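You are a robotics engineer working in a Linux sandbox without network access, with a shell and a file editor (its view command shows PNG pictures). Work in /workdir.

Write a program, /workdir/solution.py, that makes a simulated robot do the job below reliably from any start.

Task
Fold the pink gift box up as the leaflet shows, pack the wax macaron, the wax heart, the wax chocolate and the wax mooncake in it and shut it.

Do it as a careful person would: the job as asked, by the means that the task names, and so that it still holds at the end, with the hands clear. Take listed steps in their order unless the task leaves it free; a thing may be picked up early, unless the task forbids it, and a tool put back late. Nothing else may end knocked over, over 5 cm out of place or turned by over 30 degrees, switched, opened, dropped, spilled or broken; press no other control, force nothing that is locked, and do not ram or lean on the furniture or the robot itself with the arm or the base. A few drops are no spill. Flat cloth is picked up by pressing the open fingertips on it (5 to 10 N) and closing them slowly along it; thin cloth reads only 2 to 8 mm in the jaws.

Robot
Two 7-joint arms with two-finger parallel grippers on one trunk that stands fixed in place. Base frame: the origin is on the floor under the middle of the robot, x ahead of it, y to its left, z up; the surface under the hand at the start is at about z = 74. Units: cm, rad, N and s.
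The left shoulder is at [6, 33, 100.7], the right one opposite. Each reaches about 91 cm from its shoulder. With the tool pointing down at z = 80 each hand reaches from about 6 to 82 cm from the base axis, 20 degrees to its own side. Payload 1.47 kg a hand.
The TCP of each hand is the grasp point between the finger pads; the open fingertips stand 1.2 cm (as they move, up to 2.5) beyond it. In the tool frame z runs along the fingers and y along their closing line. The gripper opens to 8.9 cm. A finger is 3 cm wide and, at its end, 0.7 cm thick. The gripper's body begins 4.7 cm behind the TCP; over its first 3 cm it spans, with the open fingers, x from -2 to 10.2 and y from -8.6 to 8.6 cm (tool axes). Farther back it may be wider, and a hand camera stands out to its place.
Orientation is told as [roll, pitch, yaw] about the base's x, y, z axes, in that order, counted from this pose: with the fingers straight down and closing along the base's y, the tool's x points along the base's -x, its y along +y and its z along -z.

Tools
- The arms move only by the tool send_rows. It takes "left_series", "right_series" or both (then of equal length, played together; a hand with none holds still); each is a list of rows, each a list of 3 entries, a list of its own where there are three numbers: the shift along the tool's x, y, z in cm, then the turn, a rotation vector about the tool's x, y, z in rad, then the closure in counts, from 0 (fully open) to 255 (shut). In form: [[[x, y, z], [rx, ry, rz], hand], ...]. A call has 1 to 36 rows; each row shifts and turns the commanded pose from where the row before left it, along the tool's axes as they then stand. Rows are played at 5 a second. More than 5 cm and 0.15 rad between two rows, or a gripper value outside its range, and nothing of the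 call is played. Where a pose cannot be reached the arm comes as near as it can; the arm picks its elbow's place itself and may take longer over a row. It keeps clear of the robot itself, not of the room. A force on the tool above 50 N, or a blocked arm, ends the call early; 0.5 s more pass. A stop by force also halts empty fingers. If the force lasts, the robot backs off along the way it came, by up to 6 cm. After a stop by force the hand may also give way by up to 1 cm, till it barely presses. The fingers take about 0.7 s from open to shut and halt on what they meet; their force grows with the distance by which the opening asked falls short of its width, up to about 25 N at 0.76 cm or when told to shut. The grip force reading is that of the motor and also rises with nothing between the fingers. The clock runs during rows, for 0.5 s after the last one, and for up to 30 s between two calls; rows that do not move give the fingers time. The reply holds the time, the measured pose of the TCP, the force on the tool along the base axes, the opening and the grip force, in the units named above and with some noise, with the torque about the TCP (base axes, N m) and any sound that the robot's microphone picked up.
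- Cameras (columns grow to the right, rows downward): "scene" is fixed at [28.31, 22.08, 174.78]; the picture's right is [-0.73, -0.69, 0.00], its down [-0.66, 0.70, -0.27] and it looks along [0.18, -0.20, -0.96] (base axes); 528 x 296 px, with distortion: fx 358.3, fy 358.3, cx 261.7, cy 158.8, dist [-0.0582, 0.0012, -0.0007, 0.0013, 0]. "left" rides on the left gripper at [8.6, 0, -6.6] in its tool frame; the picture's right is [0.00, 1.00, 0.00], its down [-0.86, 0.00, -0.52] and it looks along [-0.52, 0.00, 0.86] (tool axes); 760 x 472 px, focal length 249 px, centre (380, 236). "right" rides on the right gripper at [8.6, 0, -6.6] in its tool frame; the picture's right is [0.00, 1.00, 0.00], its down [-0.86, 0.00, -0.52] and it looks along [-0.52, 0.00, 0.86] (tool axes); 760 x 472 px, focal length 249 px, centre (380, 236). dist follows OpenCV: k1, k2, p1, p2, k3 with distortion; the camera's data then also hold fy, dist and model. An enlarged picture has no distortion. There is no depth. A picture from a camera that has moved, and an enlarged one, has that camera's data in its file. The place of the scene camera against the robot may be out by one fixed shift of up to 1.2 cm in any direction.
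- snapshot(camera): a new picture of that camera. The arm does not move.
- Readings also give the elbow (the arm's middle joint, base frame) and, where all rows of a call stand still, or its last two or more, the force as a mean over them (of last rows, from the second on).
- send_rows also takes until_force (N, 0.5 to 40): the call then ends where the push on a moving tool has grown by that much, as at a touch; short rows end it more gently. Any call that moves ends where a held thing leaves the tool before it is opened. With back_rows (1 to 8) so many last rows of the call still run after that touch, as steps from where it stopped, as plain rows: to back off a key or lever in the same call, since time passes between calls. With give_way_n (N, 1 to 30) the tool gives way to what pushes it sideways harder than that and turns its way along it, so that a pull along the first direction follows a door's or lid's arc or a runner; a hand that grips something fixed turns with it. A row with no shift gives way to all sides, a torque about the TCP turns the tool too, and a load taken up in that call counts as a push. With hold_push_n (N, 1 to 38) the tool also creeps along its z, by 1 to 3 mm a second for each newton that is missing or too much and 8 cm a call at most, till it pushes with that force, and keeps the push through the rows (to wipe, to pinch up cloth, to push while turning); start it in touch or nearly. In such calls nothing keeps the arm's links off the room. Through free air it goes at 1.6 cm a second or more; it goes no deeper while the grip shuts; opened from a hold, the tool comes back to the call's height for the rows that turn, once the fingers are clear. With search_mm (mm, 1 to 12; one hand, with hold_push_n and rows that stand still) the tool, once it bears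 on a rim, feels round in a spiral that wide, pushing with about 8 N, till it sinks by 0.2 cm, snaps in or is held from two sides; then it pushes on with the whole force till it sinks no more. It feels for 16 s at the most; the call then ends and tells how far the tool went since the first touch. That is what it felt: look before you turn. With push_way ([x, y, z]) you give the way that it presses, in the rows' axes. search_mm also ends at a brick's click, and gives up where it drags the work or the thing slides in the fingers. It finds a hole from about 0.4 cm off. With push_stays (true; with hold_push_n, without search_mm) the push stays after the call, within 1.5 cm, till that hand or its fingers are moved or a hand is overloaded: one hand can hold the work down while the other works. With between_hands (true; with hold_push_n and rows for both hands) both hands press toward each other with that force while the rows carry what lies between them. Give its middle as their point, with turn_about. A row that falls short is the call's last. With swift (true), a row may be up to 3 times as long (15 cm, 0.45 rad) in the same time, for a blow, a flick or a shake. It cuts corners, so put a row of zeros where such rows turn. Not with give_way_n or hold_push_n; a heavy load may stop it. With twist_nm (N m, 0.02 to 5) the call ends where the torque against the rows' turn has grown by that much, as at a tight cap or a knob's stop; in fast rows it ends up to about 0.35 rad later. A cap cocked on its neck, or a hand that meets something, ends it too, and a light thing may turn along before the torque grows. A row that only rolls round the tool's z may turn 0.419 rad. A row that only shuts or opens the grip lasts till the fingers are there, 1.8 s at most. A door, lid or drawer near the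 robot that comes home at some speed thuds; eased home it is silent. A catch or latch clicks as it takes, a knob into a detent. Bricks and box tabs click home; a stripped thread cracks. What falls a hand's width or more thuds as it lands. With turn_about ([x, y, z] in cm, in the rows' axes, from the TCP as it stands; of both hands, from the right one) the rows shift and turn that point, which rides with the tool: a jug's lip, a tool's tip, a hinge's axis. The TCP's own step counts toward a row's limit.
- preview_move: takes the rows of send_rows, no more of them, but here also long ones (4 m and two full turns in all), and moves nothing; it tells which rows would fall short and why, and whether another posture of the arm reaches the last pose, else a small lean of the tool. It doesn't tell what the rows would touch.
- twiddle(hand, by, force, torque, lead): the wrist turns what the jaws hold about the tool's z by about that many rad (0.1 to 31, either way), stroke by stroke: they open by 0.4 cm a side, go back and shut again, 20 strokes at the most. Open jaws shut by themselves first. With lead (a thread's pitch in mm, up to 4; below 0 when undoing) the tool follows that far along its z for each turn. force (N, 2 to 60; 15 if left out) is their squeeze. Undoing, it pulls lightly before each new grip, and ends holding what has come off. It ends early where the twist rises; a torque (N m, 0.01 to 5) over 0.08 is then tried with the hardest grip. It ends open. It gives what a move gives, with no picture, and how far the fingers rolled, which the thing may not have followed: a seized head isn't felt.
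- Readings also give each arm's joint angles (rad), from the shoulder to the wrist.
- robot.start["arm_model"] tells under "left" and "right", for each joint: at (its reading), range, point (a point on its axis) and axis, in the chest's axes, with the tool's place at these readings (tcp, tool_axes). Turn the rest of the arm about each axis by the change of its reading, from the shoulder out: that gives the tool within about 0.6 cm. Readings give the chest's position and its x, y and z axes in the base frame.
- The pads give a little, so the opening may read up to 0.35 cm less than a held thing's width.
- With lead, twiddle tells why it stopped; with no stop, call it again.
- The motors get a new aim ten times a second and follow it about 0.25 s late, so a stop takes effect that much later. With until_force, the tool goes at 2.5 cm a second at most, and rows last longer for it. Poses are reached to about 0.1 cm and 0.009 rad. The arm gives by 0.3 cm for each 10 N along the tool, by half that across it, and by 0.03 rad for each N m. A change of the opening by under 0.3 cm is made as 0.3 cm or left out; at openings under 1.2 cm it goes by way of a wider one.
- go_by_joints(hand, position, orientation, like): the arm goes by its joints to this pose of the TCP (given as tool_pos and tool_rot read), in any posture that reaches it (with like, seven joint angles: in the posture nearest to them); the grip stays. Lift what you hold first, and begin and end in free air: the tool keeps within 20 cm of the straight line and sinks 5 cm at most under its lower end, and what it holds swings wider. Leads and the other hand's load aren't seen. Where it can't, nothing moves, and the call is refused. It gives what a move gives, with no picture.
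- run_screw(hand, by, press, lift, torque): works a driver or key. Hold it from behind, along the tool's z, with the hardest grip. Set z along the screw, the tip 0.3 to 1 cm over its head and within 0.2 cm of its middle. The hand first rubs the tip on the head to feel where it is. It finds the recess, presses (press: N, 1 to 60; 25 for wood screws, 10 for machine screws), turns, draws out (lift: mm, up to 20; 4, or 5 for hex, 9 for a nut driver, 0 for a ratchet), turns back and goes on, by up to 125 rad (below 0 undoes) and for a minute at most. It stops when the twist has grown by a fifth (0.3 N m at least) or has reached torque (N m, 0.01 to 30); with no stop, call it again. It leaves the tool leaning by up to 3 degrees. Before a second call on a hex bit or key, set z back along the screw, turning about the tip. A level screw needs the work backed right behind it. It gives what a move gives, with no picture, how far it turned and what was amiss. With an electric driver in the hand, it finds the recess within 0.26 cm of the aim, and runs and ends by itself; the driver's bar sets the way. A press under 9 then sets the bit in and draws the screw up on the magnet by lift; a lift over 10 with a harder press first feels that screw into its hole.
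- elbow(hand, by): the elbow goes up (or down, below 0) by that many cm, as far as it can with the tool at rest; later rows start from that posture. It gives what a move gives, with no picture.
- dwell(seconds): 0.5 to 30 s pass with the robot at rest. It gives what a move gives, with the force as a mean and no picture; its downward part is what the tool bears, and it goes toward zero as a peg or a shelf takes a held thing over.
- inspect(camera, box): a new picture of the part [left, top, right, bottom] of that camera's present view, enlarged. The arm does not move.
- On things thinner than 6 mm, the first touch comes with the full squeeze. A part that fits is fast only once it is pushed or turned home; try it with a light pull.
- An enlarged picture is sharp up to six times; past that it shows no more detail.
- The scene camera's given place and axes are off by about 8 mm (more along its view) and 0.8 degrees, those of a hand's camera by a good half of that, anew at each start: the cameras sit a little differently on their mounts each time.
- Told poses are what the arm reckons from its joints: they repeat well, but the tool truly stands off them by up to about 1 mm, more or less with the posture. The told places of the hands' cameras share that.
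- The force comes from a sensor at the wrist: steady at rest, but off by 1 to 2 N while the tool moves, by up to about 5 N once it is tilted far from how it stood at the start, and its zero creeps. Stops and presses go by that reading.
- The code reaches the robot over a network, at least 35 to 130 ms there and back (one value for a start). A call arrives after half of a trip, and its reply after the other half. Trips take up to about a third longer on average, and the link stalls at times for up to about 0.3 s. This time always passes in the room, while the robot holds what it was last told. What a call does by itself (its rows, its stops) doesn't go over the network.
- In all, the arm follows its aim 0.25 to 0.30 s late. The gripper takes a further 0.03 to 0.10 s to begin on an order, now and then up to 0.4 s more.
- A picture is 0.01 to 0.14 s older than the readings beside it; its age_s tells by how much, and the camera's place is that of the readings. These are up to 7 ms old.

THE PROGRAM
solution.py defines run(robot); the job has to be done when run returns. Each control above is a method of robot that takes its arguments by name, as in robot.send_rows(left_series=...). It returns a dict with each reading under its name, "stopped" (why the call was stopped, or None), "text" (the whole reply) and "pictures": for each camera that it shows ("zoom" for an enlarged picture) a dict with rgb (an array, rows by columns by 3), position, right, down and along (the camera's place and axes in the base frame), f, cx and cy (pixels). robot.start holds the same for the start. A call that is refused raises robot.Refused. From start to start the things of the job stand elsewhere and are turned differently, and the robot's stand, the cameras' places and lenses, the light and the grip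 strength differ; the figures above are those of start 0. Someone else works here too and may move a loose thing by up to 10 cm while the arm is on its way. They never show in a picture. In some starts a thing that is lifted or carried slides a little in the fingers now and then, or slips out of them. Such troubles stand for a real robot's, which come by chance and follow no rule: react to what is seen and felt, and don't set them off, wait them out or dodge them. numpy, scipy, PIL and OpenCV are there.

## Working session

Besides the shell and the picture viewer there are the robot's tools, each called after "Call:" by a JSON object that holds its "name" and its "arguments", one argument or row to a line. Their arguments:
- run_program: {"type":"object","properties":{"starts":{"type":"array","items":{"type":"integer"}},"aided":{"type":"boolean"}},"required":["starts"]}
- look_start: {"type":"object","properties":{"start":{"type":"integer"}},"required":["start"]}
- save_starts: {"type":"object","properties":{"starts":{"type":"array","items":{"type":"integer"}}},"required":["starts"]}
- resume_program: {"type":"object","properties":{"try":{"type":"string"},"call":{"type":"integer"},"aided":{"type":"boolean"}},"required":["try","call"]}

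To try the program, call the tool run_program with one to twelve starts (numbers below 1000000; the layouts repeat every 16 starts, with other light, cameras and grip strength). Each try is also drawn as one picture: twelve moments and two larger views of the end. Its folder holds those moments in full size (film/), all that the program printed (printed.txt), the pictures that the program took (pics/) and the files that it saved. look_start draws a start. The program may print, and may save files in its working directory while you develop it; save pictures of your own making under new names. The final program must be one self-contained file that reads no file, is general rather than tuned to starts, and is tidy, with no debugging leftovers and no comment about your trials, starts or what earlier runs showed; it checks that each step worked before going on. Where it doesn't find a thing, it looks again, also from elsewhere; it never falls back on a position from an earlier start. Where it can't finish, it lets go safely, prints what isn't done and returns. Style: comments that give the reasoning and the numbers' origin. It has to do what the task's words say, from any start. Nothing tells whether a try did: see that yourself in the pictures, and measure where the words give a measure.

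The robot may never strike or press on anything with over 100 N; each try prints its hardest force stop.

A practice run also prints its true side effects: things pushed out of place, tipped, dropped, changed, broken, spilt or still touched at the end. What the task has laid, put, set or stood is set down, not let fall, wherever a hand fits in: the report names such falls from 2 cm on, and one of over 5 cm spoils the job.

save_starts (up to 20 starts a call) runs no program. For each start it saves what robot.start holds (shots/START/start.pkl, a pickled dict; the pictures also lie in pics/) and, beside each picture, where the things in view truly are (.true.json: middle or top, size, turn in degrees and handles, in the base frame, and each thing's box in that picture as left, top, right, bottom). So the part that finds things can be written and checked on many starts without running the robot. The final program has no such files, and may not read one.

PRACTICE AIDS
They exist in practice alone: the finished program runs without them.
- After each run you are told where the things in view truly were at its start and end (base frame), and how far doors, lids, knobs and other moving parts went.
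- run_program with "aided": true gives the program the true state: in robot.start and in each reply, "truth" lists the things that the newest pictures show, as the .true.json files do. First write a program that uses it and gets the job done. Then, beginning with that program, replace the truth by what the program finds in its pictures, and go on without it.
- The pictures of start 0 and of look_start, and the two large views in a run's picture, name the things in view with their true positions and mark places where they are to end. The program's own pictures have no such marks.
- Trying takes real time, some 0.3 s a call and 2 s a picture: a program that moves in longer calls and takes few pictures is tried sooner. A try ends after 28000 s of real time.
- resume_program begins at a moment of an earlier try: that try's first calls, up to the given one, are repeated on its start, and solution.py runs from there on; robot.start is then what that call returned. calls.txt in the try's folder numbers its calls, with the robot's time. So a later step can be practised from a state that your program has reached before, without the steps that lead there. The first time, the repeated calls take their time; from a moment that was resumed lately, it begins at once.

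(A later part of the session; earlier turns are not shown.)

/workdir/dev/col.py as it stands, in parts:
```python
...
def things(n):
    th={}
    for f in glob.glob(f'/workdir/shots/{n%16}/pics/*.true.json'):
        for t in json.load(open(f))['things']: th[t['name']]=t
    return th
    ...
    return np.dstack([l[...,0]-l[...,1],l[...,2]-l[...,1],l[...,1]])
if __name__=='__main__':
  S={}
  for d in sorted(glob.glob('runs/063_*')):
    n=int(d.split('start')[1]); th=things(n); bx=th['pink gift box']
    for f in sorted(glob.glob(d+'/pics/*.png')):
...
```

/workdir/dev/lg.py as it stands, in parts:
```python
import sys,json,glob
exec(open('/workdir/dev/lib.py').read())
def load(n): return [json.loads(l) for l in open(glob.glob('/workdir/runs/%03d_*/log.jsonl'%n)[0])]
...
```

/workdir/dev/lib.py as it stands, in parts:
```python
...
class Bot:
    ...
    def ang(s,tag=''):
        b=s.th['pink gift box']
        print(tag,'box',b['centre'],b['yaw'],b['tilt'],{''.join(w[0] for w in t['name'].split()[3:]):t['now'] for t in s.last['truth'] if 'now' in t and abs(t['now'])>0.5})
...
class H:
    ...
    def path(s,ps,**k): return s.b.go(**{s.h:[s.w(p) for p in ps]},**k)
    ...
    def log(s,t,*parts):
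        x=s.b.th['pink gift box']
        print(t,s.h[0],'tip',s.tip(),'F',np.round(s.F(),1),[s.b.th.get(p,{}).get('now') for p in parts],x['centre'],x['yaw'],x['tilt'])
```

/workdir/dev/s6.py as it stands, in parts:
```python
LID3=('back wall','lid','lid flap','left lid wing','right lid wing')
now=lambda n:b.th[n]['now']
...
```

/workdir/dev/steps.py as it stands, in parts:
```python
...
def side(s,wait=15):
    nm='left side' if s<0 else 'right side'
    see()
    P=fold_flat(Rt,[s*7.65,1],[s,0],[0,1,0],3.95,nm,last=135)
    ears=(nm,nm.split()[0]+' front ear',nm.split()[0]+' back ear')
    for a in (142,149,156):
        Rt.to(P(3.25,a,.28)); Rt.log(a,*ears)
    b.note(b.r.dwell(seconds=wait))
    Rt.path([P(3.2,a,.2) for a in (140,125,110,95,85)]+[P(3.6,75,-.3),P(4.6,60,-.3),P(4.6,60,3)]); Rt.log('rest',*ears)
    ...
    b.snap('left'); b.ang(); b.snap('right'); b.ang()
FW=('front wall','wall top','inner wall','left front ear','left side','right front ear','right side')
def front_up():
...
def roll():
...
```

```bash
mkdir -p /workdir/src; cd /workdir; cat > src/a_head.py <<'E'
"""Fold the pink gift box as its leaflet shows, pack the four wax sweets and shut it.

Lengths are in cm, forces in N and angles in degrees. The box frame has its origin on the
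table under the middle of the box's base; +u runs along the front wall toward the robot,
+v toward the lid (the robot's right) and +z up.
"""
import cv2
import numpy as np
from scipy.ndimage import distance_transform_edt, map_coordinates
from scipy.spatial.transform import Rotation

TABLE = 74.0  # height of the table top, as the task gives it
X, Y, Z = np.eye(3)


class Trouble(Exception):
    """A step did not work and cannot be repeated."""


def vec(*values):
    return np.array(values, float)


def norm(vector):
    return float(np.linalg.norm(vector))


def unit(vector):
    return np.asarray(vector, float) / norm(vector)


def sin(angle):
    return np.sin(np.radians(angle))


def cos(angle):
    return np.cos(np.radians(angle))


def heading(vector):
    return float(np.degrees(np.arctan2(vector[1], vector[0])))


def wrap(angle):
    return (angle + 180) % 360 - 180


def turn(axis, angle):
    """Matrix of a turn about a unit axis."""
    cross = np.array([[0, -axis[2], axis[1]], [axis[2], 0, -axis[0]], [-axis[1], axis[0], 0]])
    return np.eye(3) + sin(angle) * cross + (1 - cos(angle)) * cross @ cross


def aim(fingers, camera):
    """Tool axes with z along `fingers` and x, the camera's side, toward `camera`."""
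    z = unit(fingers)
    x = unit(camera - z * (z @ camera))
    return np.column_stack([x, np.cross(z, x), z])


def leaning(lean_u, lean_v, camera):
    """Tool axes pointing down, with the wrist leant over toward +u and +v by these angles."""
    return aim(vec(-sin(lean_u) / cos(lean_u), -sin(lean_v) / cos(lean_v), -1), camera)

E
cat > src/b_picture.py <<'E'

# ---------------------------------------------------------------------------- pictures

class Camera:
    """What is learnt about one hand camera: its colour cast and how it sits on its mount."""

    def __init__(self):
        self.grey = None  # the table top's red, green and blue in this camera
        self.mount = np.zeros(6)  # shift along and turn about the picture's own axes


class Picture:
    """A hand-camera picture, its colours given as log ratios against the grey table top.

    Such ratios hardly change with the light, with shadows or with the camera's colour cast.
    """

    def __init__(self, shot, camera):
        self.camera = camera
        self.told_place = np.array(shot["position"], float)
        self.told_axes = np.column_stack([shot["right"], shot["down"], shot["along"]])
        self.focal, self.centre = shot["f"], vec(shot["cx"], shot["cy"])
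        rgb = cv2.GaussianBlur(np.array(shot["rgb"], np.float32), (0, 0), 0.8) + 4
        self.size = vec(rgb.shape[1], rgb.shape[0])
        if camera.grey is None:
            camera.grey = self.table_colour(rgb)
        rgb /= camera.grey
        self.red = np.log(rgb[..., 0] / rgb[..., 1])
        self.blue = np.log(rgb[..., 2] / rgb[..., 1])
        self.light = np.log(rgb[..., 1])
        self.flush = rgb[..., 0] - rgb[..., 1]  # linear in the pixels, so its edges are unbiased
        # The card reads red 0.35, blue 0.04, and up to red 0.6 in the shade of its own walls.
        self.pink = np.clip(np.minimum.reduce([
            self.red / 0.3, (0.8 - self.red) / 0.15, (0.22 - abs(self.blue - 0.04)) / 0.1]), 0, 1)
        self.finger = ((self.light < -0.9) & (self.red < 0.17)).astype(np.float32)

    def table_colour(self, rgb):
        """Median of the colourless pixels where the hands work, which is mostly bare table."""
        x, y = np.meshgrid(np.arange(46, 66, 0.5), np.arange(-42, 42, 0.5))
        pixels = self.project(np.column_stack([x.ravel(), y.ravel(), np.full(x.size, TABLE)]))
        pixels = pixels[self.shows(pixels)].astype(int)
        colours = rgb[pixels[:, 1], pixels[:, 0]]
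        ratios = np.log(colours[:, [0, 2]] / colours[:, [1]])
        plain = (abs(ratios) < 0.22).all(1) & (colours[:, 1] > 0.5 * np.median(colours[:, 1]))
        green = np.median(colours[plain, 1])
        red, blue = np.exp(np.median(ratios[plain], 0))
        return np.float32([red, 1, blue]) * green

    @property
    def place(self):
        return self.told_place + self.told_axes @ self.camera.mount[:3]

    @property
    def axes(self):
        return self.told_axes @ Rotation.from_rotvec(self.camera.mount[3:], True).as_matrix()

    def project(self, points):
        local = (points - self.place) @ self.axes
        return self.centre + self.focal * local[..., :2] / np.maximum(local[..., 2:], 1e-3)

    def rays(self, pixels):
        plane = (pixels - self.centre) / self.focal
        return np.column_stack([plane, np.ones(len(plane))]) @ self.axes.T

    def ground(self, pixels, height):
        """Where the pixels' rays meet the level plane at that height over the table."""
        rays = self.rays(pixels)
        reach = (TABLE + height - self.place[2]) / np.minimum(rays[:, 2:], -1e-3)
        return (self.place + rays * reach)[:, :2]

    def shows(self, pixels, margin=2):
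        return ((pixels >= margin) & (pixels < self.size - 1 - margin)).all(-1)

    @staticmethod
    def read(layer, pixels):
        return map_coordinates(layer, [pixels[..., 1], pixels[..., 0]], order=1, prefilter=False)

E
cat > src/c_box.py <<'E'

# ---------------------------------------------------------------------------- the box

def mirrored(half):
    return half + [(-u, v) for u, v in reversed(half)]


def blank_panels():
    """name: (parent, point on its crease, way from the crease into the panel, outline).

    All in the flat blank's u and v, measured in enlarged pictures of it.
    """
    panels = {
        "base": (None, None, None, mirrored([(7.65, -5.9), (7.65, 5.9)])),
        "front wall": ("base", (0, -5.9), (0, -1), mirrored([(7.8, -5.9), (7.8, -9.8)])),
        "wall top": ("front wall", (0, -9.8), (0, -1), mirrored([(7.4, -9.8), (7.4, -10.5)])),
        "inner wall": ("wall top", (0, -10.5), (0, -1), mirrored(
            [(7.4, -10.5), (7.15, -14.2), (5.9, -14.2), (5.8, -14.5), (2.7, -14.5), (2.6, -14.2)])),
        "back wall": ("base", (0, 5.9), (0, 1), mirrored([(7.7, 5.9), (7.7, 9.8)])),
        "lid": ("back wall", (0, 9.8), (0, 1), mirrored([(7.25, 9.8), (7.25, 20.65)])),
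        "flap": ("lid", (0, 20.65), (0, 1), mirrored([(6.65, 20.65), (6.65, 22.2), (5.6, 23.8)])),
    }
    wing = [(7.25, 10.5), (8.3, 10.7), (9.4, 11.6), (10.1, 12.7), (10.37, 13.8), (10.37, 18.9),
            (7.25, 20.0)]
    for name, s in (("near", 1), ("far", -1)):
        side = [(7.65, -5.6), (11.6, -5.6), (11.6, 5.6), (7.65, 5.6)]
        panels[name + " side"] = ("base", (s * 7.65, 0), (s, 0), [(s * u, v) for u, v in side])
        panels[name + " wing"] = ("lid", (s * 7.25, 0), (s, 0), [(s * u, v) for u, v in wing])
        for end, e, tip in (("back", 1, 10.3), ("front", -1, 10.55)):
            ear = [(7.97, 5.6), (11.45, 5.6), (11.45, 8.5), (10.5, tip), (7.97, tip)]
            panels[f"{name} {end} ear"] = (
                name + " side", (0, e * 5.6), (0, e), [(s * u, e * v) for u, v in ear])
    return panels


PANELS = blank_panels()
NAMES = list(PANELS)
HALF = 0.15  # half the card's thickness; the creases lie in its middle


class Blank:
    """The flat blank as a raster of panel numbers, with points along its panels' edges."""

    CELL, CORNER = 0.05, vec(-13, -16)

    def __init__(self):
        self.raster = np.full((820, 520), -1, np.int16)
        for number, panel in enumerate(PANELS.values()):
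            outline = np.round((np.array(panel[3]) - self.CORNER) / self.CELL).astype(np.int32)
            cv2.fillPoly(self.raster, [outline], number)
        rows = []
        for number, panel in enumerate(PANELS.values()):
            outline = np.array(panel[3], float)
            sense = np.sign(cv2.contourArea(np.float32(outline), oriented=True))
            for a, b in zip(outline, np.roll(outline, -1, 0)):
                count = int(norm(b - a) / 0.45)
                outward = sense * unit([b[1] - a[1], a[0] - b[0]])
                rows += [[number, *(a + (b - a) * (i + 0.5) / count), *outward] for i in range(count)]
        rows = np.array(rows)
        self.panel, self.point, self.outward = rows[:, 0].astype(int), rows[:, 1:3], rows[:, 3:]
        self.cut = self.panel_at(self.point + 0.1 * self.outward) < 0
        grid = np.mgrid[-11:11.1:1.8, -13.6:24:1.8].reshape(2, -1).T
        self.inside = grid[self.panel_at(grid) >= 0]

    def panel_at(self, points):
        cells = np.round(np.clip((points - self.CORNER) / self.CELL, 0, [519, 819])).astype(int)
        return self.raster[cells[..., 1], cells[..., 0]]


BLANK = Blank()


class Box:
    """The box as it is believed to stand: place, yaw and the angle of every crease."""

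    def __init__(self, x, y, yaw):
        self.state = dict.fromkeys(NAMES[1:], 0.0) | {"x": x, "y": y, "yaw": yaw}

    def __getitem__(self, key):
        return self.state[key]

    def __setitem__(self, key, value):
        self.state[key] = float(value)

    @property
    def origin(self):
        return vec(self["x"], self["y"], TABLE)

    @property
    def axes(self):
        return turn(Z, self["yaw"])

    def to_world(self, points):
        return self.origin + np.asarray(points, float) @ self.axes.T

    def from_world(self, points):
        return (points - self.origin) @ self.axes

    def placings(self):
        """Per panel the turn and shift that take flat (u, v, off its middle) to the world."""
        placed = {"base": (self.axes, self.origin + HALF * Z)}
        for name in NAMES[1:]:
            parent, point, way, _ = PANELS[name]
            axes, shift = placed[parent]
            folded = axes @ turn(vec(way[1], -way[0], 0), self[name])
            placed[name] = folded, shift + (axes - folded) @ vec(*point, 0)
        return tuple(map(np.array, zip(*placed.values())))

    def points(self, panel, flat, off=0.0):
        axes, shifts = self.placings()
        local = np.column_stack([flat, np.broadcast_to(off, len(flat))])
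        return np.einsum("nij,nj->ni", axes[panel], local) + shifts[panel]

    def blocked(self, picture, pixels, depth=np.inf, but=-1):
        """Which of the pixels show a panel, other than `but`, nearer than that depth."""
        rays, place = picture.rays(pixels), picture.place
        hit = np.zeros(len(pixels), bool)
        for number, (axes, shift) in enumerate(zip(*self.placings())):
            start, way = (place - shift) @ axes, rays @ axes
            for off in (-HALF, HALF):
                far = (off - start[2]) / np.where(abs(way[:, 2]) < 1e-6, 1e-6, way[:, 2])
                on = BLANK.panel_at(start[:2] + far[:, None] * way[:, :2]) == number
                hit |= on & (far > 0) & (far < depth) & (but != number)
        return hit

    def edges(self, picture, reach, panels=None):
        """Look for the panels' edges in a picture, within `reach` cm of where they should be.

        An edge can be seen where the pink ends: against the background, or at the card's
        black and white cut face. Returns those edge points and what was found for each.
        """
        keep = np.isin(BLANK.panel, range(len(NAMES)) if panels is None else panels)
        panel, flat, outward = BLANK.panel[keep], BLANK.point[keep], BLANK.outward[keep]
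        normals = self.placings()[0][panel][:, :, 2]
        middle = self.points(panel, flat)
        face = HALF * np.sign(((picture.place - middle) * normals).sum(1))
        pixel = picture.project(self.points(panel, flat, face))
        along = picture.project(self.points(panel, flat + 0.1 * outward[:, ::-1] * [1, -1], face))
        across = (along - pixel)[:, ::-1] * [1, -1]
        across /= np.linalg.norm(across, axis=1, keepdims=True) + 1e-9
        inner = picture.project(self.points(panel, flat - 0.6 * outward, face))
        room = ((pixel - inner) * across).sum(1)
        across *= np.sign(room)[:, None]
        cut_width = ((picture.project(self.points(panel, flat, -face)) - pixel) * across).sum(1)
        depth = (middle - picture.place) @ picture.axes[:, 2]
        on_cut = BLANK.cut[keep] & (cut_width > 2.5)
        on_cut &= ~self.blocked(picture, picture.project(middle), depth - 0.1, panel)
        on_outline = ~self.blocked(picture, pixel + 3 * across)
        seen = (on_cut | on_outline) & (abs(room) > 2) & (depth > 3) & picture.shows(pixel, 8)
        seen &= picture.read(picture.finger, pixel - 3 * across) < 0.3
        panel, flat, face, pixel, across, depth = (
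            a[seen] for a in (panel, flat, face, pixel, across, depth))

        scale = picture.focal / depth  # pixels to the cm
        steps = np.maximum(reach * scale, 1.5)[:, None] * np.linspace(-1, 1, 25)

        def line(layer, offsets):
            return picture.read(layer, pixel[:, None] + offsets[..., None] * across[:, None])

        def fall(offsets):
            return line(picture.flush, offsets - 1) - line(picture.flush, offsets + 1)

        ends = (line(picture.pink, steps - 2.5) > 0.6) & (line(picture.pink, steps + 2) < 0.55)
        strength = np.where(ends, fall(steps), 0) * np.linspace(1, 0.6, 13)[abs(np.arange(-12, 13))]
        best = strength.argmax(1)
        near = steps[np.arange(len(best)), best, None] + np.linspace(-1.5, 1.5, 7)
        weight = np.maximum(fall(near), 0) ** 2 + 1e-9
        offset = (near * weight).sum(1) / weight.sum(1)
        return {"panel": panel, "flat": flat, "face": face, "across": across, "scale": scale,
                "target": pixel + offset[:, None] * across, "offset": offset,
                "found": (strength.max(1) > 0.03) & (abs(offset) < steps[:, -1] + 0.5)}

    def support(self, pictures, panels=None, reach=0.25):
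        """The share of the edge points that should be visible and are found."""
        found = np.concatenate([self.edges(p, reach, panels)["found"] for p in pictures])
        return found.sum() / (len(found) + 4)

    def fit(self, pictures, creases=(), cameras=(), reach=1.0):
        """Move the model onto the edges in the pictures by robust Gauss-Newton steps.

        The place and yaw are always free; so are the creases and camera mounts named.
        """
        # Each unknown comes with the size of change that is to be expected of it.
        unknowns = [(self.state, "x", 1), (self.state, "y", 1), (self.state, "yaw", 3)]
        unknowns += [(self.state, name, 10) for name in creases]
        unknowns += [(camera.mount, i, 0.3) for camera in cameras for i in range(6)]
        spread = vec(*(size for _, _, size in unknowns))
        first = vec(*(store[key] for store, key, _ in unknowns))
        for reach in np.geomspace(reach, 0.25, 6):
            matches = [(p, self.edges(p, reach)) for p in pictures]

            def misses():
                return np.concatenate([
                    ((p.project(self.points(m["panel"], m["flat"], m["face"])) - m["target"])
                     * m["across"]).sum(1)[m["found"]] for p, m in matches])

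            miss, slopes = misses(), []
            for store, key, size in unknowns:
                store[key] += 0.01 * size
                slopes.append((misses() - miss) / 0.01)
                store[key] -= 0.01 * size
            slopes = np.array(slopes).T
            moved = (vec(*(store[key] for store, key, _ in unknowns)) - first) / spread
            step = np.zeros(len(unknowns))
            for slack in (12 * reach, 6 * reach, 4 * reach):  # pixels
                weighted = slopes.T / (1 + ((miss + slopes @ step) / slack) ** 2) ** 2
                step = -np.linalg.solve(weighted @ slopes + 4 * np.eye(len(step)),
                                        weighted @ miss + 4 * moved)
            for (store, key, size), change in zip(unknowns, step):
                store[key] += change * size
        return self.support(pictures)

    def scan(self, pictures, crease, angles):
        """Set a crease to that of the angles at which its panel's edges are best found."""
        panels = [i for i, name in enumerate(NAMES) if crease in (name, PANELS[name][0])]
        scores = []
        for self[crease] in angles:
            scores.append(self.support(pictures, panels))
        self[crease] = angles[int(np.argmax(np.convolve(scores, [0.4, 1, 0.4], "same")))]
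        return max(scores)

    def search(self, pictures, span, swing):
        """Coarse search for place and yaw: pink on the panels and none just around them."""
        inside = self.points(BLANK.panel_at(BLANK.inside), BLANK.inside)
        ring = self.points(BLANK.panel, BLANK.point + 1.2 * BLANK.outward)[BLANK.cut][::3]
        shifts = np.mgrid[-span:span + 0.1, -span:span + 0.1, 0:1].reshape(3, -1, 1).transpose(1, 2, 0)
        yaws = self["yaw"] + np.arange(-swing, swing + 0.1, 4)
        score = np.zeros((len(yaws), len(shifts)))
        for picture in pictures:
            outside = ring[~self.blocked(picture, picture.project(ring))]
            for points, sign in ((inside, 1), (outside, -0.5)):
                local = self.from_world(points)
                for i, yaw in enumerate(yaws):
                    pixels = picture.project(self.origin + local @ turn(Z, yaw).T + shifts)
                    score[i] += sign * picture.read(picture.pink, pixels).sum(1)
        i, j = np.unravel_index(score.argmax(), score.shape)
        self["x"], self["y"] = (self.origin + shifts[j, 0])[:2]
        self["yaw"] = yaws[i]

E
cat > dev/t1.py <<'E'
import sys,time; sys.path.insert(0,'/workdir/dev')
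from col import things; from vis import load; import glob
exec(''.join(open(f).read() for f in sorted(glob.glob('/workdir/src/[a-d]_*.py'))))
np.set_printoptions(precision=2,suppress=True,linewidth=200)
def pics(d,pat='*'):
    cams={'left':Camera(),'right':Camera()}
    return cams,[Picture(load(f),cams[f.split('_')[-1][:-4]]) for f in sorted(glob.glob(d+'/pics/'+pat+'.png')) if '000_' not in f and 'scene' not in f and 'zoom' not in f]
if __name__=='__main__':
  res=[]
  for d in sorted(glob.glob('/workdir/runs/063_*')):
    n=int(d.split('start')[1]); t=things(n)['pink gift box']; cams,P=pics(d); t0=time.time()
    b=Box(55,0,180); b.search(P,16,48); t1=time.time(); s0=b.fit(P,reach=1.5); e0=vec(b['x'],b['y'],wrap(b['yaw']-t['yaw']))-[*t['centre'][:2],0]
    s=b.fit(P,cameras=cams.values()); s=b.fit(P,cameras=cams.values(),reach=.4)
    print(n,'%.2f %.2f'%(s0,s),e0,vec(b['x'],b['y'],wrap(b['yaw']-t['yaw']))-[*t['centre'][:2],0],cams['left'].mount,cams['right'].mount,'%.1f %.1f'%(t1-t0,time.time()-t1))
    for p in P:
        m=b.edges(p,.5); f=m['found']; res.append(np.c_[m['flat'][f],m['offset'][f]/m['scale'][f]])
  r=np.vstack(res); import collections; G=collections.defaultdict(list)
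  for u,v,o in r: G[(round(abs(u),2),round(v,2))].append(o)
  print(' '.join('%g,%g:%.2f'%(*k,np.median(o)) for k,o in sorted(G.items(),key=lambda x:x[0][1]) if len(o)>8 and abs(np.median(o))>.045))
  print(np.median(r[:,2]),np.std(r[:,2]))
E
python3 dev/t1.py
```

```text
16 0.54 0.97 [0.53 0.06 0.01] [0.08 0.06 0.47] [-0.06  0.11  0.   -0.63 -0.   -0.41] [ 0.08  0.25 -0.03 -0.67 -0.04  0.01] 1.8 0.8
17 0.76 0.97 [ 0.17  0.07 -0.36] [ 0.07  0.16 -0.21] [-0.11 -0.27 -0.17 -0.15  0.21  0.1 ] [ 0.28  0.05 -0.29 -0.28  0.08 -0.21] 1.9 0.8
19 0.43 0.97 [ 0.01 -0.26  0.65] [ 0.04 -0.04  0.17] [ 0.22  0.41 -0.58 -0.38  0.22 -0.29] [ 0.23 -0.31  0.9  -0.1   0.04  0.07] 1.7 0.7
22 0.66 0.98 [-0.64  0.22  1.04] [-0.05  0.09  0.4 ] [-0.01  0.26  0.1  -0.5   0.24  0.59] [ 0.33  0.27  0.33 -0.34 -0.49  0.46] 1.9 0.8
24 0.85 0.97 [0.07 0.25 0.2 ] [ 0.07  0.13 -0.33] [ 0.1  -0.17 -0.29 -0.37  0.18  0.35] [-0.01 -0.3   0.23 -0.85 -0.05  0.03] 1.6 0.7
26 0.69 0.98 [-0.16  0.15 -0.55] [-0.    0.06 -0.28] [-0.82  0.24  0.36 -0.08  0.17 -0.04] [ 0.65  0.05  0.08 -0.28 -0.49  0.21] 1.9 0.8
28 0.61 0.97 [-0.05  0.42 -0.07] [ 0.08  0.05 -0.2 ] [-0.02 -0.31 -0.77  0.    0.25 -0.54] [-0.11 -0.32  0.5  -0.26 -0.38  0.36] 1.7 0.8
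30 0.77 0.98 [0.21 0.43 0.83] [0.2  0.15 0.25] [ 0.13  0.   -0.28  0.13 -0.2   0.21] [ 0.29  0.19  1.06 -0.24  0.02 -0.12] 1.9 0.8
10.6,-10.34:-0.05 7.97,-9.88:-0.09 7.57,-9.8:0.06 11.45,8.26:-0.06 11.33,8.72:-0.11 11.09,9.18:-0.10 10.86,9.62:-0.09 7.47,9.8:0.12 7.25,10.03:0.15 7.97,10.07:-0.07 10.62,10.08:-0.08 7.25,10.48:0.07 8.48,10.85:-0.15 8.85,11.15:-0.17 9.22,11.45:-0.24 9.57,11.88:-0.28 9.93,12.42:-0.28 10.17,12.98:-0.24 10.3,13.52:-0.12 10.15,18.98:-0.05 7.47,19.92:0.05 7.25,19.97:0.10 7.25,20.42:0.09 7.02,20.65:0.08 6.57,20.65:0.16 6.65,21.42:-0.12 6.65,21.94:-0.30 6.52,22.4:-0.33 6.26,22.8:-0.22 5.99,23.2:-0.14 5.73,23.6:-0.06
-0.009351281948096386 0.08675185306160564
```

```bash
cd /workdir; cat > dev/t2.py <<'E'
from t1 import *
S=50; acc=0; cnt=0
U,V=np.meshgrid(np.arange(0,12.5,1/S),np.arange(-15.5,24.5,1/S))
for d in sorted(glob.glob('/workdir/runs/063_*')):
    cams,P=pics(d); b=Box(55,0,180); b.search(P,16,48); b.fit(P,reach=1.5); b.fit(P,cameras=cams.values()); b.fit(P,cameras=cams.values(),reach=.4)
    for p in P:
        for s in(1,-1):
            q=p.project(b.to_world(np.dstack([s*U,V,U*0+.3]))); w=p.shows(q)*(q[...,1]<270)
            acc=acc+p.read(p.red,q)*w; cnt=cnt+w
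im=cv2.cvtColor(np.clip(acc/cnt/.36*255,0,255).astype(np.uint8),cv2.COLOR_GRAY2BGR)
for n,p in PANELS.items(): cv2.polylines(im,[np.round((np.array(p[3])+[0,15.5])*S).astype(np.int32)],True,(0,0,255),1)
for c in cv2.findContours((acc/cnt>.175).astype(np.uint8),cv2.RETR_LIST,cv2.CHAIN_APPROX_NONE)[0]:
    if len(c)>500: cv2.polylines(im,[c],True,(0,160,0),1); print((cv2.approxPolyDP(c,2.5,True)[:,0]/S-[0,15.5]).round(2).tolist())
cv2.imwrite('/workdir/view/a.png',cv2.resize(im.transpose(1,0,2),None,fx=.8,fy=.8,interpolation=cv2.INTER_AREA))
E
cd dev; python3 t2.py
```

```text
[[5.58, -14.48], [2.94, -14.5], [2.22, -14.2], [0.0, -14.2], [0.0, 23.78], [5.24, 23.78], [5.5, 23.72], [5.76, 23.36], [6.66, 21.02], [6.82, 20.84], [7.26, 20.64], [7.48, 20.04], [7.7, 19.88], [10.18, 18.88], [10.34, 18.62], [10.36, 14.12], [10.26, 13.7], [9.7, 12.62], [9.1, 11.7], [8.44, 10.98], [8.04, 10.68], [7.5, 10.44], [7.4, 10.22], [7.54, 10.0], [7.86, 9.82], [8.04, 10.18], [8.28, 10.32], [10.28, 10.26], [10.54, 10.02], [11.38, 8.26], [11.4, 6.0], [11.6, 5.32], [11.62, 4.06], [11.6, -5.2], [11.4, -5.94], [11.4, -8.46], [11.26, -8.9], [10.62, -10.18], [10.3, -10.56], [8.28, -10.6], [8.04, -10.46], [7.92, -10.06], [7.82, -9.96], [7.62, -9.96], [7.48, -10.08], [7.14, -13.92], [6.92, -14.16], [6.12, -14.22]]
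```

View /workdir/view/a.png

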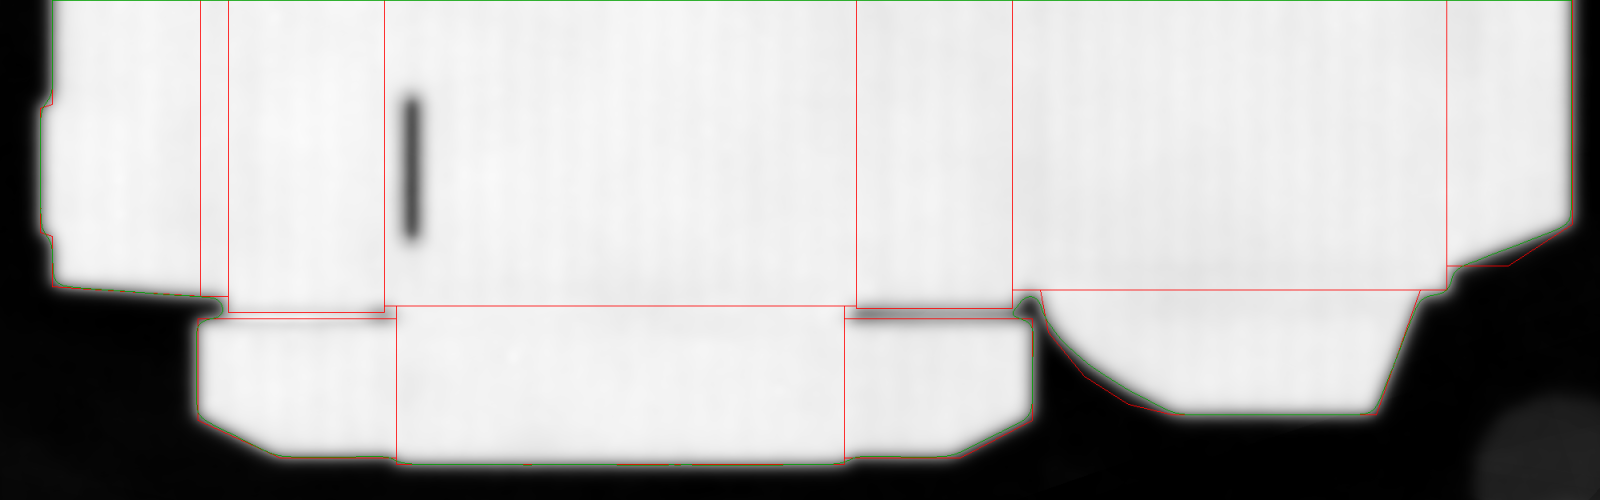

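```bash
cd /workdir; python3 - <<'E'
s=open('src/c_box.py').read()
s=s.replace("mirrored([(6.65, 20.65), (6.65, 22.2), (5.6, 23.8)])","mirrored([(6.8, 20.65), (5.6, 23.8)])")
s=s.replace("""[(7.25, 10.5), (8.3, 10.7), (9.4, 11.6), (10.1, 12.7), (10.37, 13.8), (10.37, 18.9),
            (7.25, 20.0)]""","""[(7.25, 10.4), (7.9, 10.55), (8.5, 11.0), (9.15, 11.75), (9.75, 12.65), (10.37, 13.95),
            (10.37, 18.85), (7.25, 20.05)]""")
s=s.replace('("front", -1, 10.55)','("front", -1, 10.6)').replace("[(7.97, 5.6), (11.45, 5.6), (11.45, 8.5), (10.5, tip), (7.97, tip)]","[(7.97, 5.6), (11.42, 5.6), (11.42, tip - 2.05), (10.45, tip), (7.97, tip)]")
open('src/c_box.py','w').write(s)
E
cat > dev/t3.py <<'E'
from t1 import *
import json
def draw(b,p,f,reach=.3):
    im=np.clip(cv2.imread(f)*1.25,0,255).astype(np.uint8); m=b.edges(p,reach)
    q=p.project(b.points(m['panel'],m['flat'],m['face']))
    for x,ok in zip(q,m['found']): cv2.circle(im,tuple(np.round(x).astype(int).tolist()),2,(0,255,0) if ok else (255,0,0),-1)
    cv2.putText(im,f.split('/')[-1][:-4],(4,16),0,.55,(0,0,255),2); return im
def grid(ims,cols=3,sc=.7):
    ims=[cv2.resize(i,None,fx=sc,fy=sc,interpolation=cv2.INTER_AREA) for i in ims]
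    while len(ims)%cols: ims.append(ims[0]*0)
    cv2.imwrite('/workdir/view/a.png',np.vstack([np.hstack(ims[i:i+cols]) for i in range(0,len(ims),cols)]))
if __name__=='__main__':
    cams={'left':Camera(),'right':Camera()}
    P=[Picture(load(f'/workdir/shots/2/pics/000_{h}.png'),cams[h]) for h in cams]
    b=Box(48.9,-6.1,177); print(b.fit(P,cameras=cams.values()),b.fit(P,cameras=cams.values()),b['x'],b['y'],b['yaw'],[c.mount for c in cams.values()])
    def T(f,xy,ang,free,d=8):
        b=Box(*xy); b['x']+=.3; b['y']-=.3
        for k,v in ang.items():
            for n in NAMES:
                if n==k or (n.endswith(k) and k in('side','front ear','back ear','wing')): b[n]=v+(d if n in free and n!='lid' else 0)*(.4 if n=='back wall' else 1)
        p=Picture(load(f),cams[f.split('_')[-1][:-4]]); t=time.time()
        s=b.fit([p],free); print(f[14:],'%.2f'%s,vec(b['x'],b['y'],b['yaw'])-xy,{k:round(b[k],1) for k in free},'%.2f'%(time.time()-t)); return draw(b,p,f)
    R='/workdir/runs/'; ims=[]
    tray={'side':89,'front ear':89.5,'back ear':80,'front wall':89.5,'wall top':88,'inner wall':92}
    f28=sorted(glob.glob(R+'028_start2/pics/*.png')); print([f.split('/')[-1][:-4] for f in f28])
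    ims.append(T(R+'056_start2/pics/349_right.png',(52.9,1.4,180),tray|{'back wall':40.2,'wing':97.5,'flap':38.5},['back wall','lid','flap','near wing','far wing']))
    ims.append(T(R+'061_start2/pics/356_left.png',(52.9,1.4,180),tray|{'back wall':40.2,'wing':97.5,'flap':38.5},['back wall','lid','near wing','far wing','near back ear','far back ear']))
    ims.append(T(sorted(glob.glob(R+'062_start2/pics/*left.png'))[-1],(53,2.4,181),tray|{'back wall':86.8,'lid':93.6,'wing':97.5,'flap':85},['back wall','lid']))
    ims.append(T(sorted(glob.glob(R+'052_start2/pics/*right.png'))[-1],(52.9,1.4,180),tray|{'back wall':46},['back wall','lid']))
    ims.append(T(sorted(glob.glob(R+'060_start2/pics/*left.png'))[-1],(52.5,-4.6,183),tray,['near back ear','far back ear']))
    for f in [f for f in f28 if '000_' not in f][-5:-1]:
        ims.append(T(f,(52.9,-4.2,180),{'side':83,'front ear':79,'back ear':79},[n for n in NAMES if 'side' in n or 'ear' in n.split()]))
    grid(ims)
E
cd dev; python3 t3.py; tail -25 ../runs/028_start2/printed.txt | grep box | cut -c1-200
```

```text
0.9902912621359223 0.9902912621359223 48.70893009596671 -6.160753260522755 177.06418442451584 [array([ 0.05,  0.32, -0.63, -0.6 , -0.11,  0.23]), array([-0.04,  0.11, -0.05, -0.22, -0.12, -0.32])]
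['129_right', '130_left', '149_left', '184_left', '188_left', '193_left', '200_left', '201_right']
056_start2/pics/349_right.png 0.85 [-0.13  0.32  0.83] {'back wall': np.float64(41.4), 'lid': np.float64(-2.4), 'flap': np.float64(46.5), 'near wing': np.float64(94.4), 'far wing': np.float64(99.8)} 0.07
061_start2/pics/356_left.png 0.87 [-0.32  0.17  1.35] {'back wall': np.float64(43.8), 'lid': np.float64(0.5), 'near wing': np.float64(103.6), 'far wing': np.float64(95.1), 'near back ear': np.float64(81.6), 'far back ear': np.float64(78.7)} 0.07
062_start2/pics/410_left.png 0.92 [-0.01 -0.15 -0.01] {'back wall': np.float64(86.2), 'lid': np.float64(90.7)} 0.06
052_start2/pics/291_right.png 0.85 [-0.46  0.59  0.83] {'back wall': np.float64(41.7), 'lid': np.float64(5.5)} 0.05
060_start2/pics/244_left.png 0.77 [-0.16  0.2   0.05] {'near back ear': np.float64(73.6), 'far back ear': np.float64(69.8)} 0.06
028_start2/pics/184_left.png 0.63 [-0.21 -0.46  0.24] {'near side': np.float64(78.8), 'near back ear': np.float64(80.3), 'near front ear': np.float64(78.4), 'far side': np.float64(81.6), 'far back ear': np.float64(87.0), 'far front ear': np.float64(80.9)} 0.07
028_start2/pics/188_left.png 0.63 [-0.22 -0.56  0.3 ] {'near side': np.float64(79.7), 'near back ear': np.float64(81.6), 'near front ear': np.float64(86.7), 'far side': np.float64(84.1), 'far back ear': np.float64(87.0), 'far front ear': np.float64(78.6)} 0.05
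028_start2/pics/193_left.png 0.65 [-0.35 -1.03  0.29] {'near side': np.float64(78.2), 'near back ear': np.float64(87.4), 'near front ear': np.float64(87.0), 'far side': np.float64(84.9), 'far back ear': np.float64(82.7), 'far front ear': np.float64(88.7)} 0.07
028_start2/pics/200_left.png 0.57 [-0.4  -1.36  0.12] {'near side': np.float64(88.0), 'near back ear': np.float64(85.2), 'near front ear': np.float64(87.0), 'far side': np.float64(84.1), 'far back ear': np.float64(88.6), 'far front ear': np.float64(85.8)} 0.07
```

View /workdir/view/a.png

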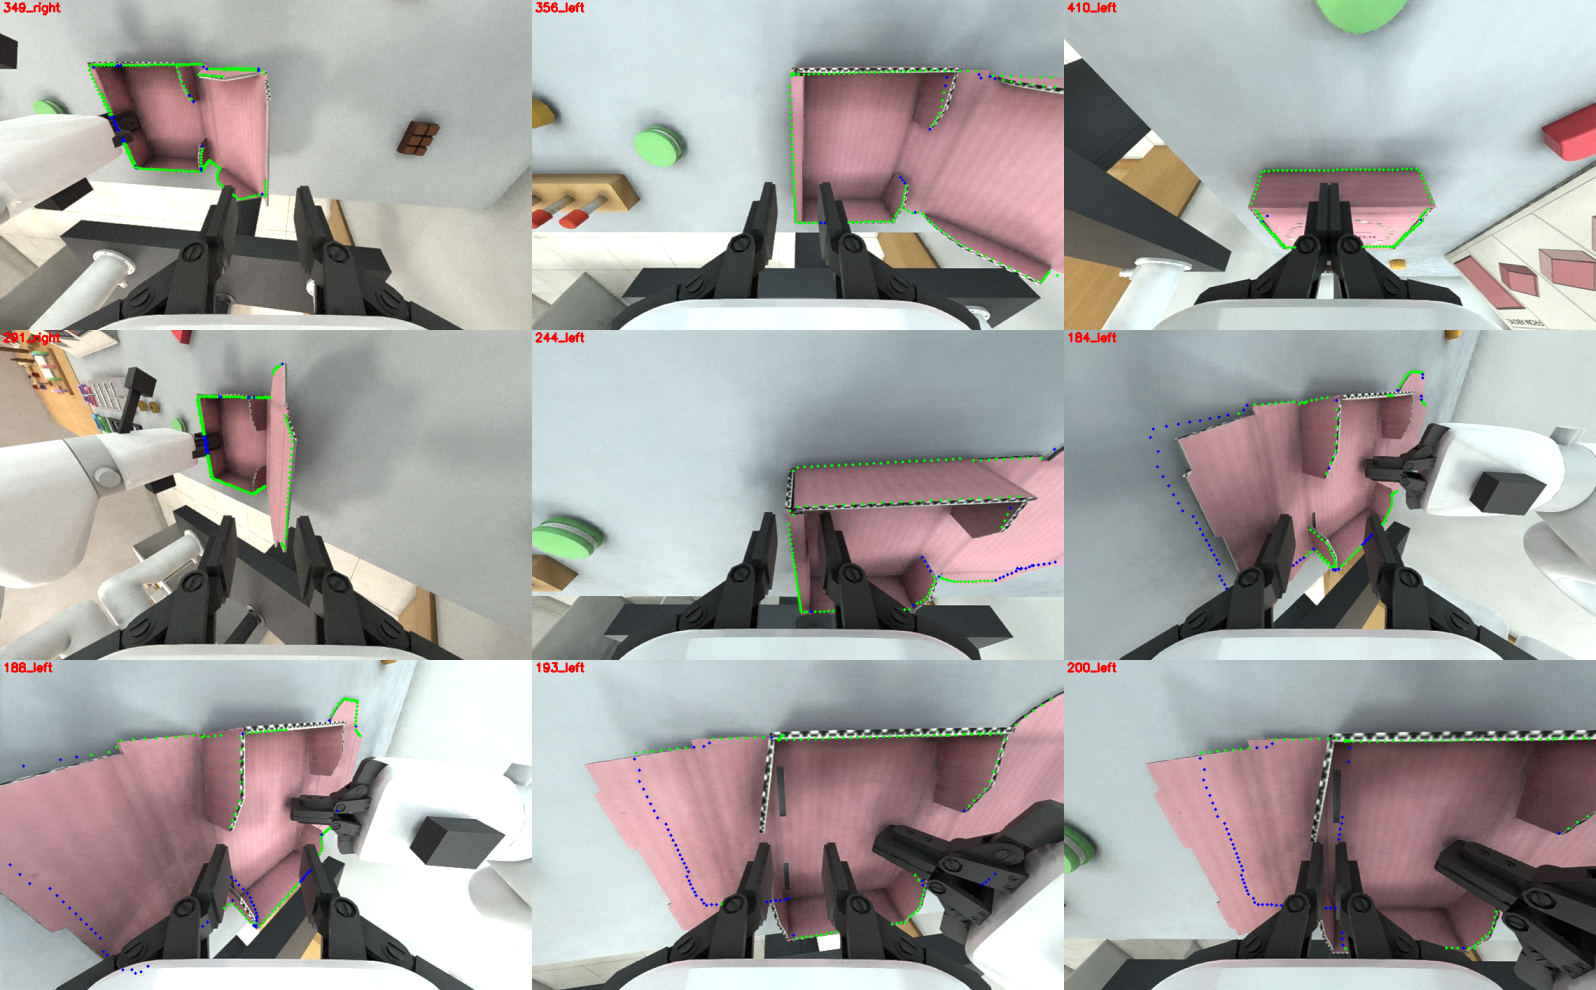

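```bash
cd /workdir
python3 - <<'E'
import pickle,json
s=pickle.load(open('shots/6/start.pkl','rb')); print(s.keys()); print(json.dumps(s['arm_model']['left'])[:1300]); print(s['chest position'],s['left_joint angles'],s['left_tool_pos'])
for n in range(16):
    s=pickle.load(open(f'shots/{n}/start.pkl','rb')); print(s['chest position'],s['left_tool_pos'],s['right_tool_pos'],end=' | ')
L=[json.loads(l) for l in open('runs/062_start2/log.jsonl')]
print({r.get('stopped') for r in L})
import glob,collections,re
C=collections.Counter()
for f in glob.glob('runs/*/log.jsonl'):
    for l in open(f):
        r=json.loads(l)
        for t in r.get('text','').split('\n'):
            if not t.startswith(('left_','right_','clock','chest','left joints','right joints')): C[re.sub(r'-?[\d.]+','#',t)[:190]]+=1
for k,v in C.most_common(40): print(v,k)
E
```

```text
dict_keys(['stopped', 'text', 'clock', 'left_tool_pos', 'left_tool_rot', 'left_contact_force', 'left_wrist_torque', 'left_width', 'left_finger_force', 'left_joint angles', 'left_elbow', 'right_tool_pos', 'right_tool_rot', 'right_contact_force', 'right_wrist_torque', 'right_width', 'right_finger_force', 'right_joint angles', 'right_elbow', 'chest position', 'chest axes', 'pictures', 'arm_model'])
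{"at": [-0.51086, 0.13125, -0.24068, 1.7298, 0.03403, 1.28229, 2.38203], "range": [[-3.05433, 3.05433], [-2.02458, 2.05949], [-3.05433, 3.05433], [-0.05236, 3.15905], [-3.05433, 3.05433], [-1.65806, 3.10669], [-3.05433, 3.05433]], "point": [[6.0, 33.0, 0.0], [6.0, 33.0, 0.0], [9.35, 34.88, 29.05], [13.14, 38.44, 28.38], [38.75, 62.36, 26.13], [38.75, 62.36, 26.13], [44.29, 67.6, 16.45]], "axis": [[0.0, 0.0, -1.0], [-0.4889, 0.8724, 0.0], [-0.1142, -0.064, -0.9914], [-0.6809, 0.7317, 0.0312], [-0.6962, -0.6599, 0.2825], [-0.6882, 0.7255, -0.0014], [-0.0024, -0.0004, 1.0]], "slides": [false, false, false, false, false, false, false], "tcp": [44.33, 67.6, 1.47], "tool_axes": [[-1.0, 0.0005, -0.0024], [0.0005, 1.0, 0.0004], [0.0024, 0.0004, -1.0]]}
[-0.02, 0.0, 100.69] [-0.511, 0.131, -0.241, 1.73, 0.033, 1.283, 2.382] [44.35, 67.59, 102.18]
[-0.0, 0.0, 100.69] [40.73, 21.97, 105.66] [43.67, -15.26, 99.51] | [-0.0, 0.0, 100.69] [43.93, 14.49, 104.77] [51.29, -39.33, 99.87] | [-0.01, -0.01, 100.7] [43.81, 14.76, 101.23] [40.15, -23.0, 103.49] | [0.01, -0.01, 100.69] [45.84, 6.16, 97.58] [55.29, -36.31, 98.11] | [0.02, 0.01, 100.7] [42.64, 18.01, 107.75] [41.06, -21.32, 105.12] | [0.01, 0.01, 100.69] [42.86, 17.45, 104.37] [42.14, -19.01, 107.61] | [-0.02, 0.0, 100.69] [44.35, 67.59, 102.18] [43.24, -16.37, 101.92] | [-0.0, -0.0, 100.7] [43.01, 17.04, 103.58] [47.3, -20.06, 97.64] | [-0.0, -0.0, 100.7] [41.72, 19.96, 106.29] [43.32, -16.16, 101.08] | [-0.02, 0.01, 100.69] [43.33, 16.29, 100.45] [41.68, -26.85, 104.42] | [-0.01, 0.0, 100.72] [44.1, 14.06, 102.88] [42.9, -17.41, 103.84] | [0.0, -0.0, 100.7] [42.52, 18.32, 108.12] [46.63, -20.47, 99.53] | [0.01, 0.01, 100.69] [41.62, 20.27, 107.71] [43.93, -14.6, 98.68] | [0.0, -0.01, 100.7] [44.86, 21.17, 103.64] [46.4, -23.84,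 99.44] | [-0.01, 0.01, 100.68] [46.29, 23.23, 98.75] [43.53, -15.76, 101.07] | [0.0, 0.01, 100.69] [44.65, 12.41, 101.45] [40.7, -21.93, 104.54] | {None, 'stopped in row 1 (right hand): the held thing left the tool; the commanded pose is now the measured one', 'stopped in row 2 (right hand): the held thing left the tool; the commanded pose is now the measured one', "stopped in row 9 (left hand): the force on the tool changed by as much as was asked; the commanded pose now lies on the row's line, as far along as the tool got"}
351 taken
18 stopped in row # (left hand): the force on the tool changed by as much as was asked; the commanded pose now lies on the row's line, as far along as the tool got
11 hardest press of base, trunk or arm so far: # N
10 stops so far: #
5 the right forearm leant on something, up to # N
4 stopped in row # (right hand): the held thing left the tool; the commanded pose is now the measured one
3 stopped in row # (right hand): the force on the tool changed by as much as was asked; the commanded pose now lies on the row's line, as far along as the tool got
1 right hand out of reach, approached as far as the arm can: row # (row #: the arm would meet the other arm; short by # cm and # rad)
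1 the right wrist leant on something, up to # N
1 heard: click, click
1 stopped (right hand): the arm was blocked (forearm on something outside); the commanded pose is now the measured one
1 right hand out of reach, approached as far as the arm can: row # (row #: joint #, # at its end (# is at the shoulder); short by # cm and # rad)
1 right hand out of reach, approached as far as the arm can: row # (row #: joint # at its end (# is at the shoulder); short by # cm and # rad)
```

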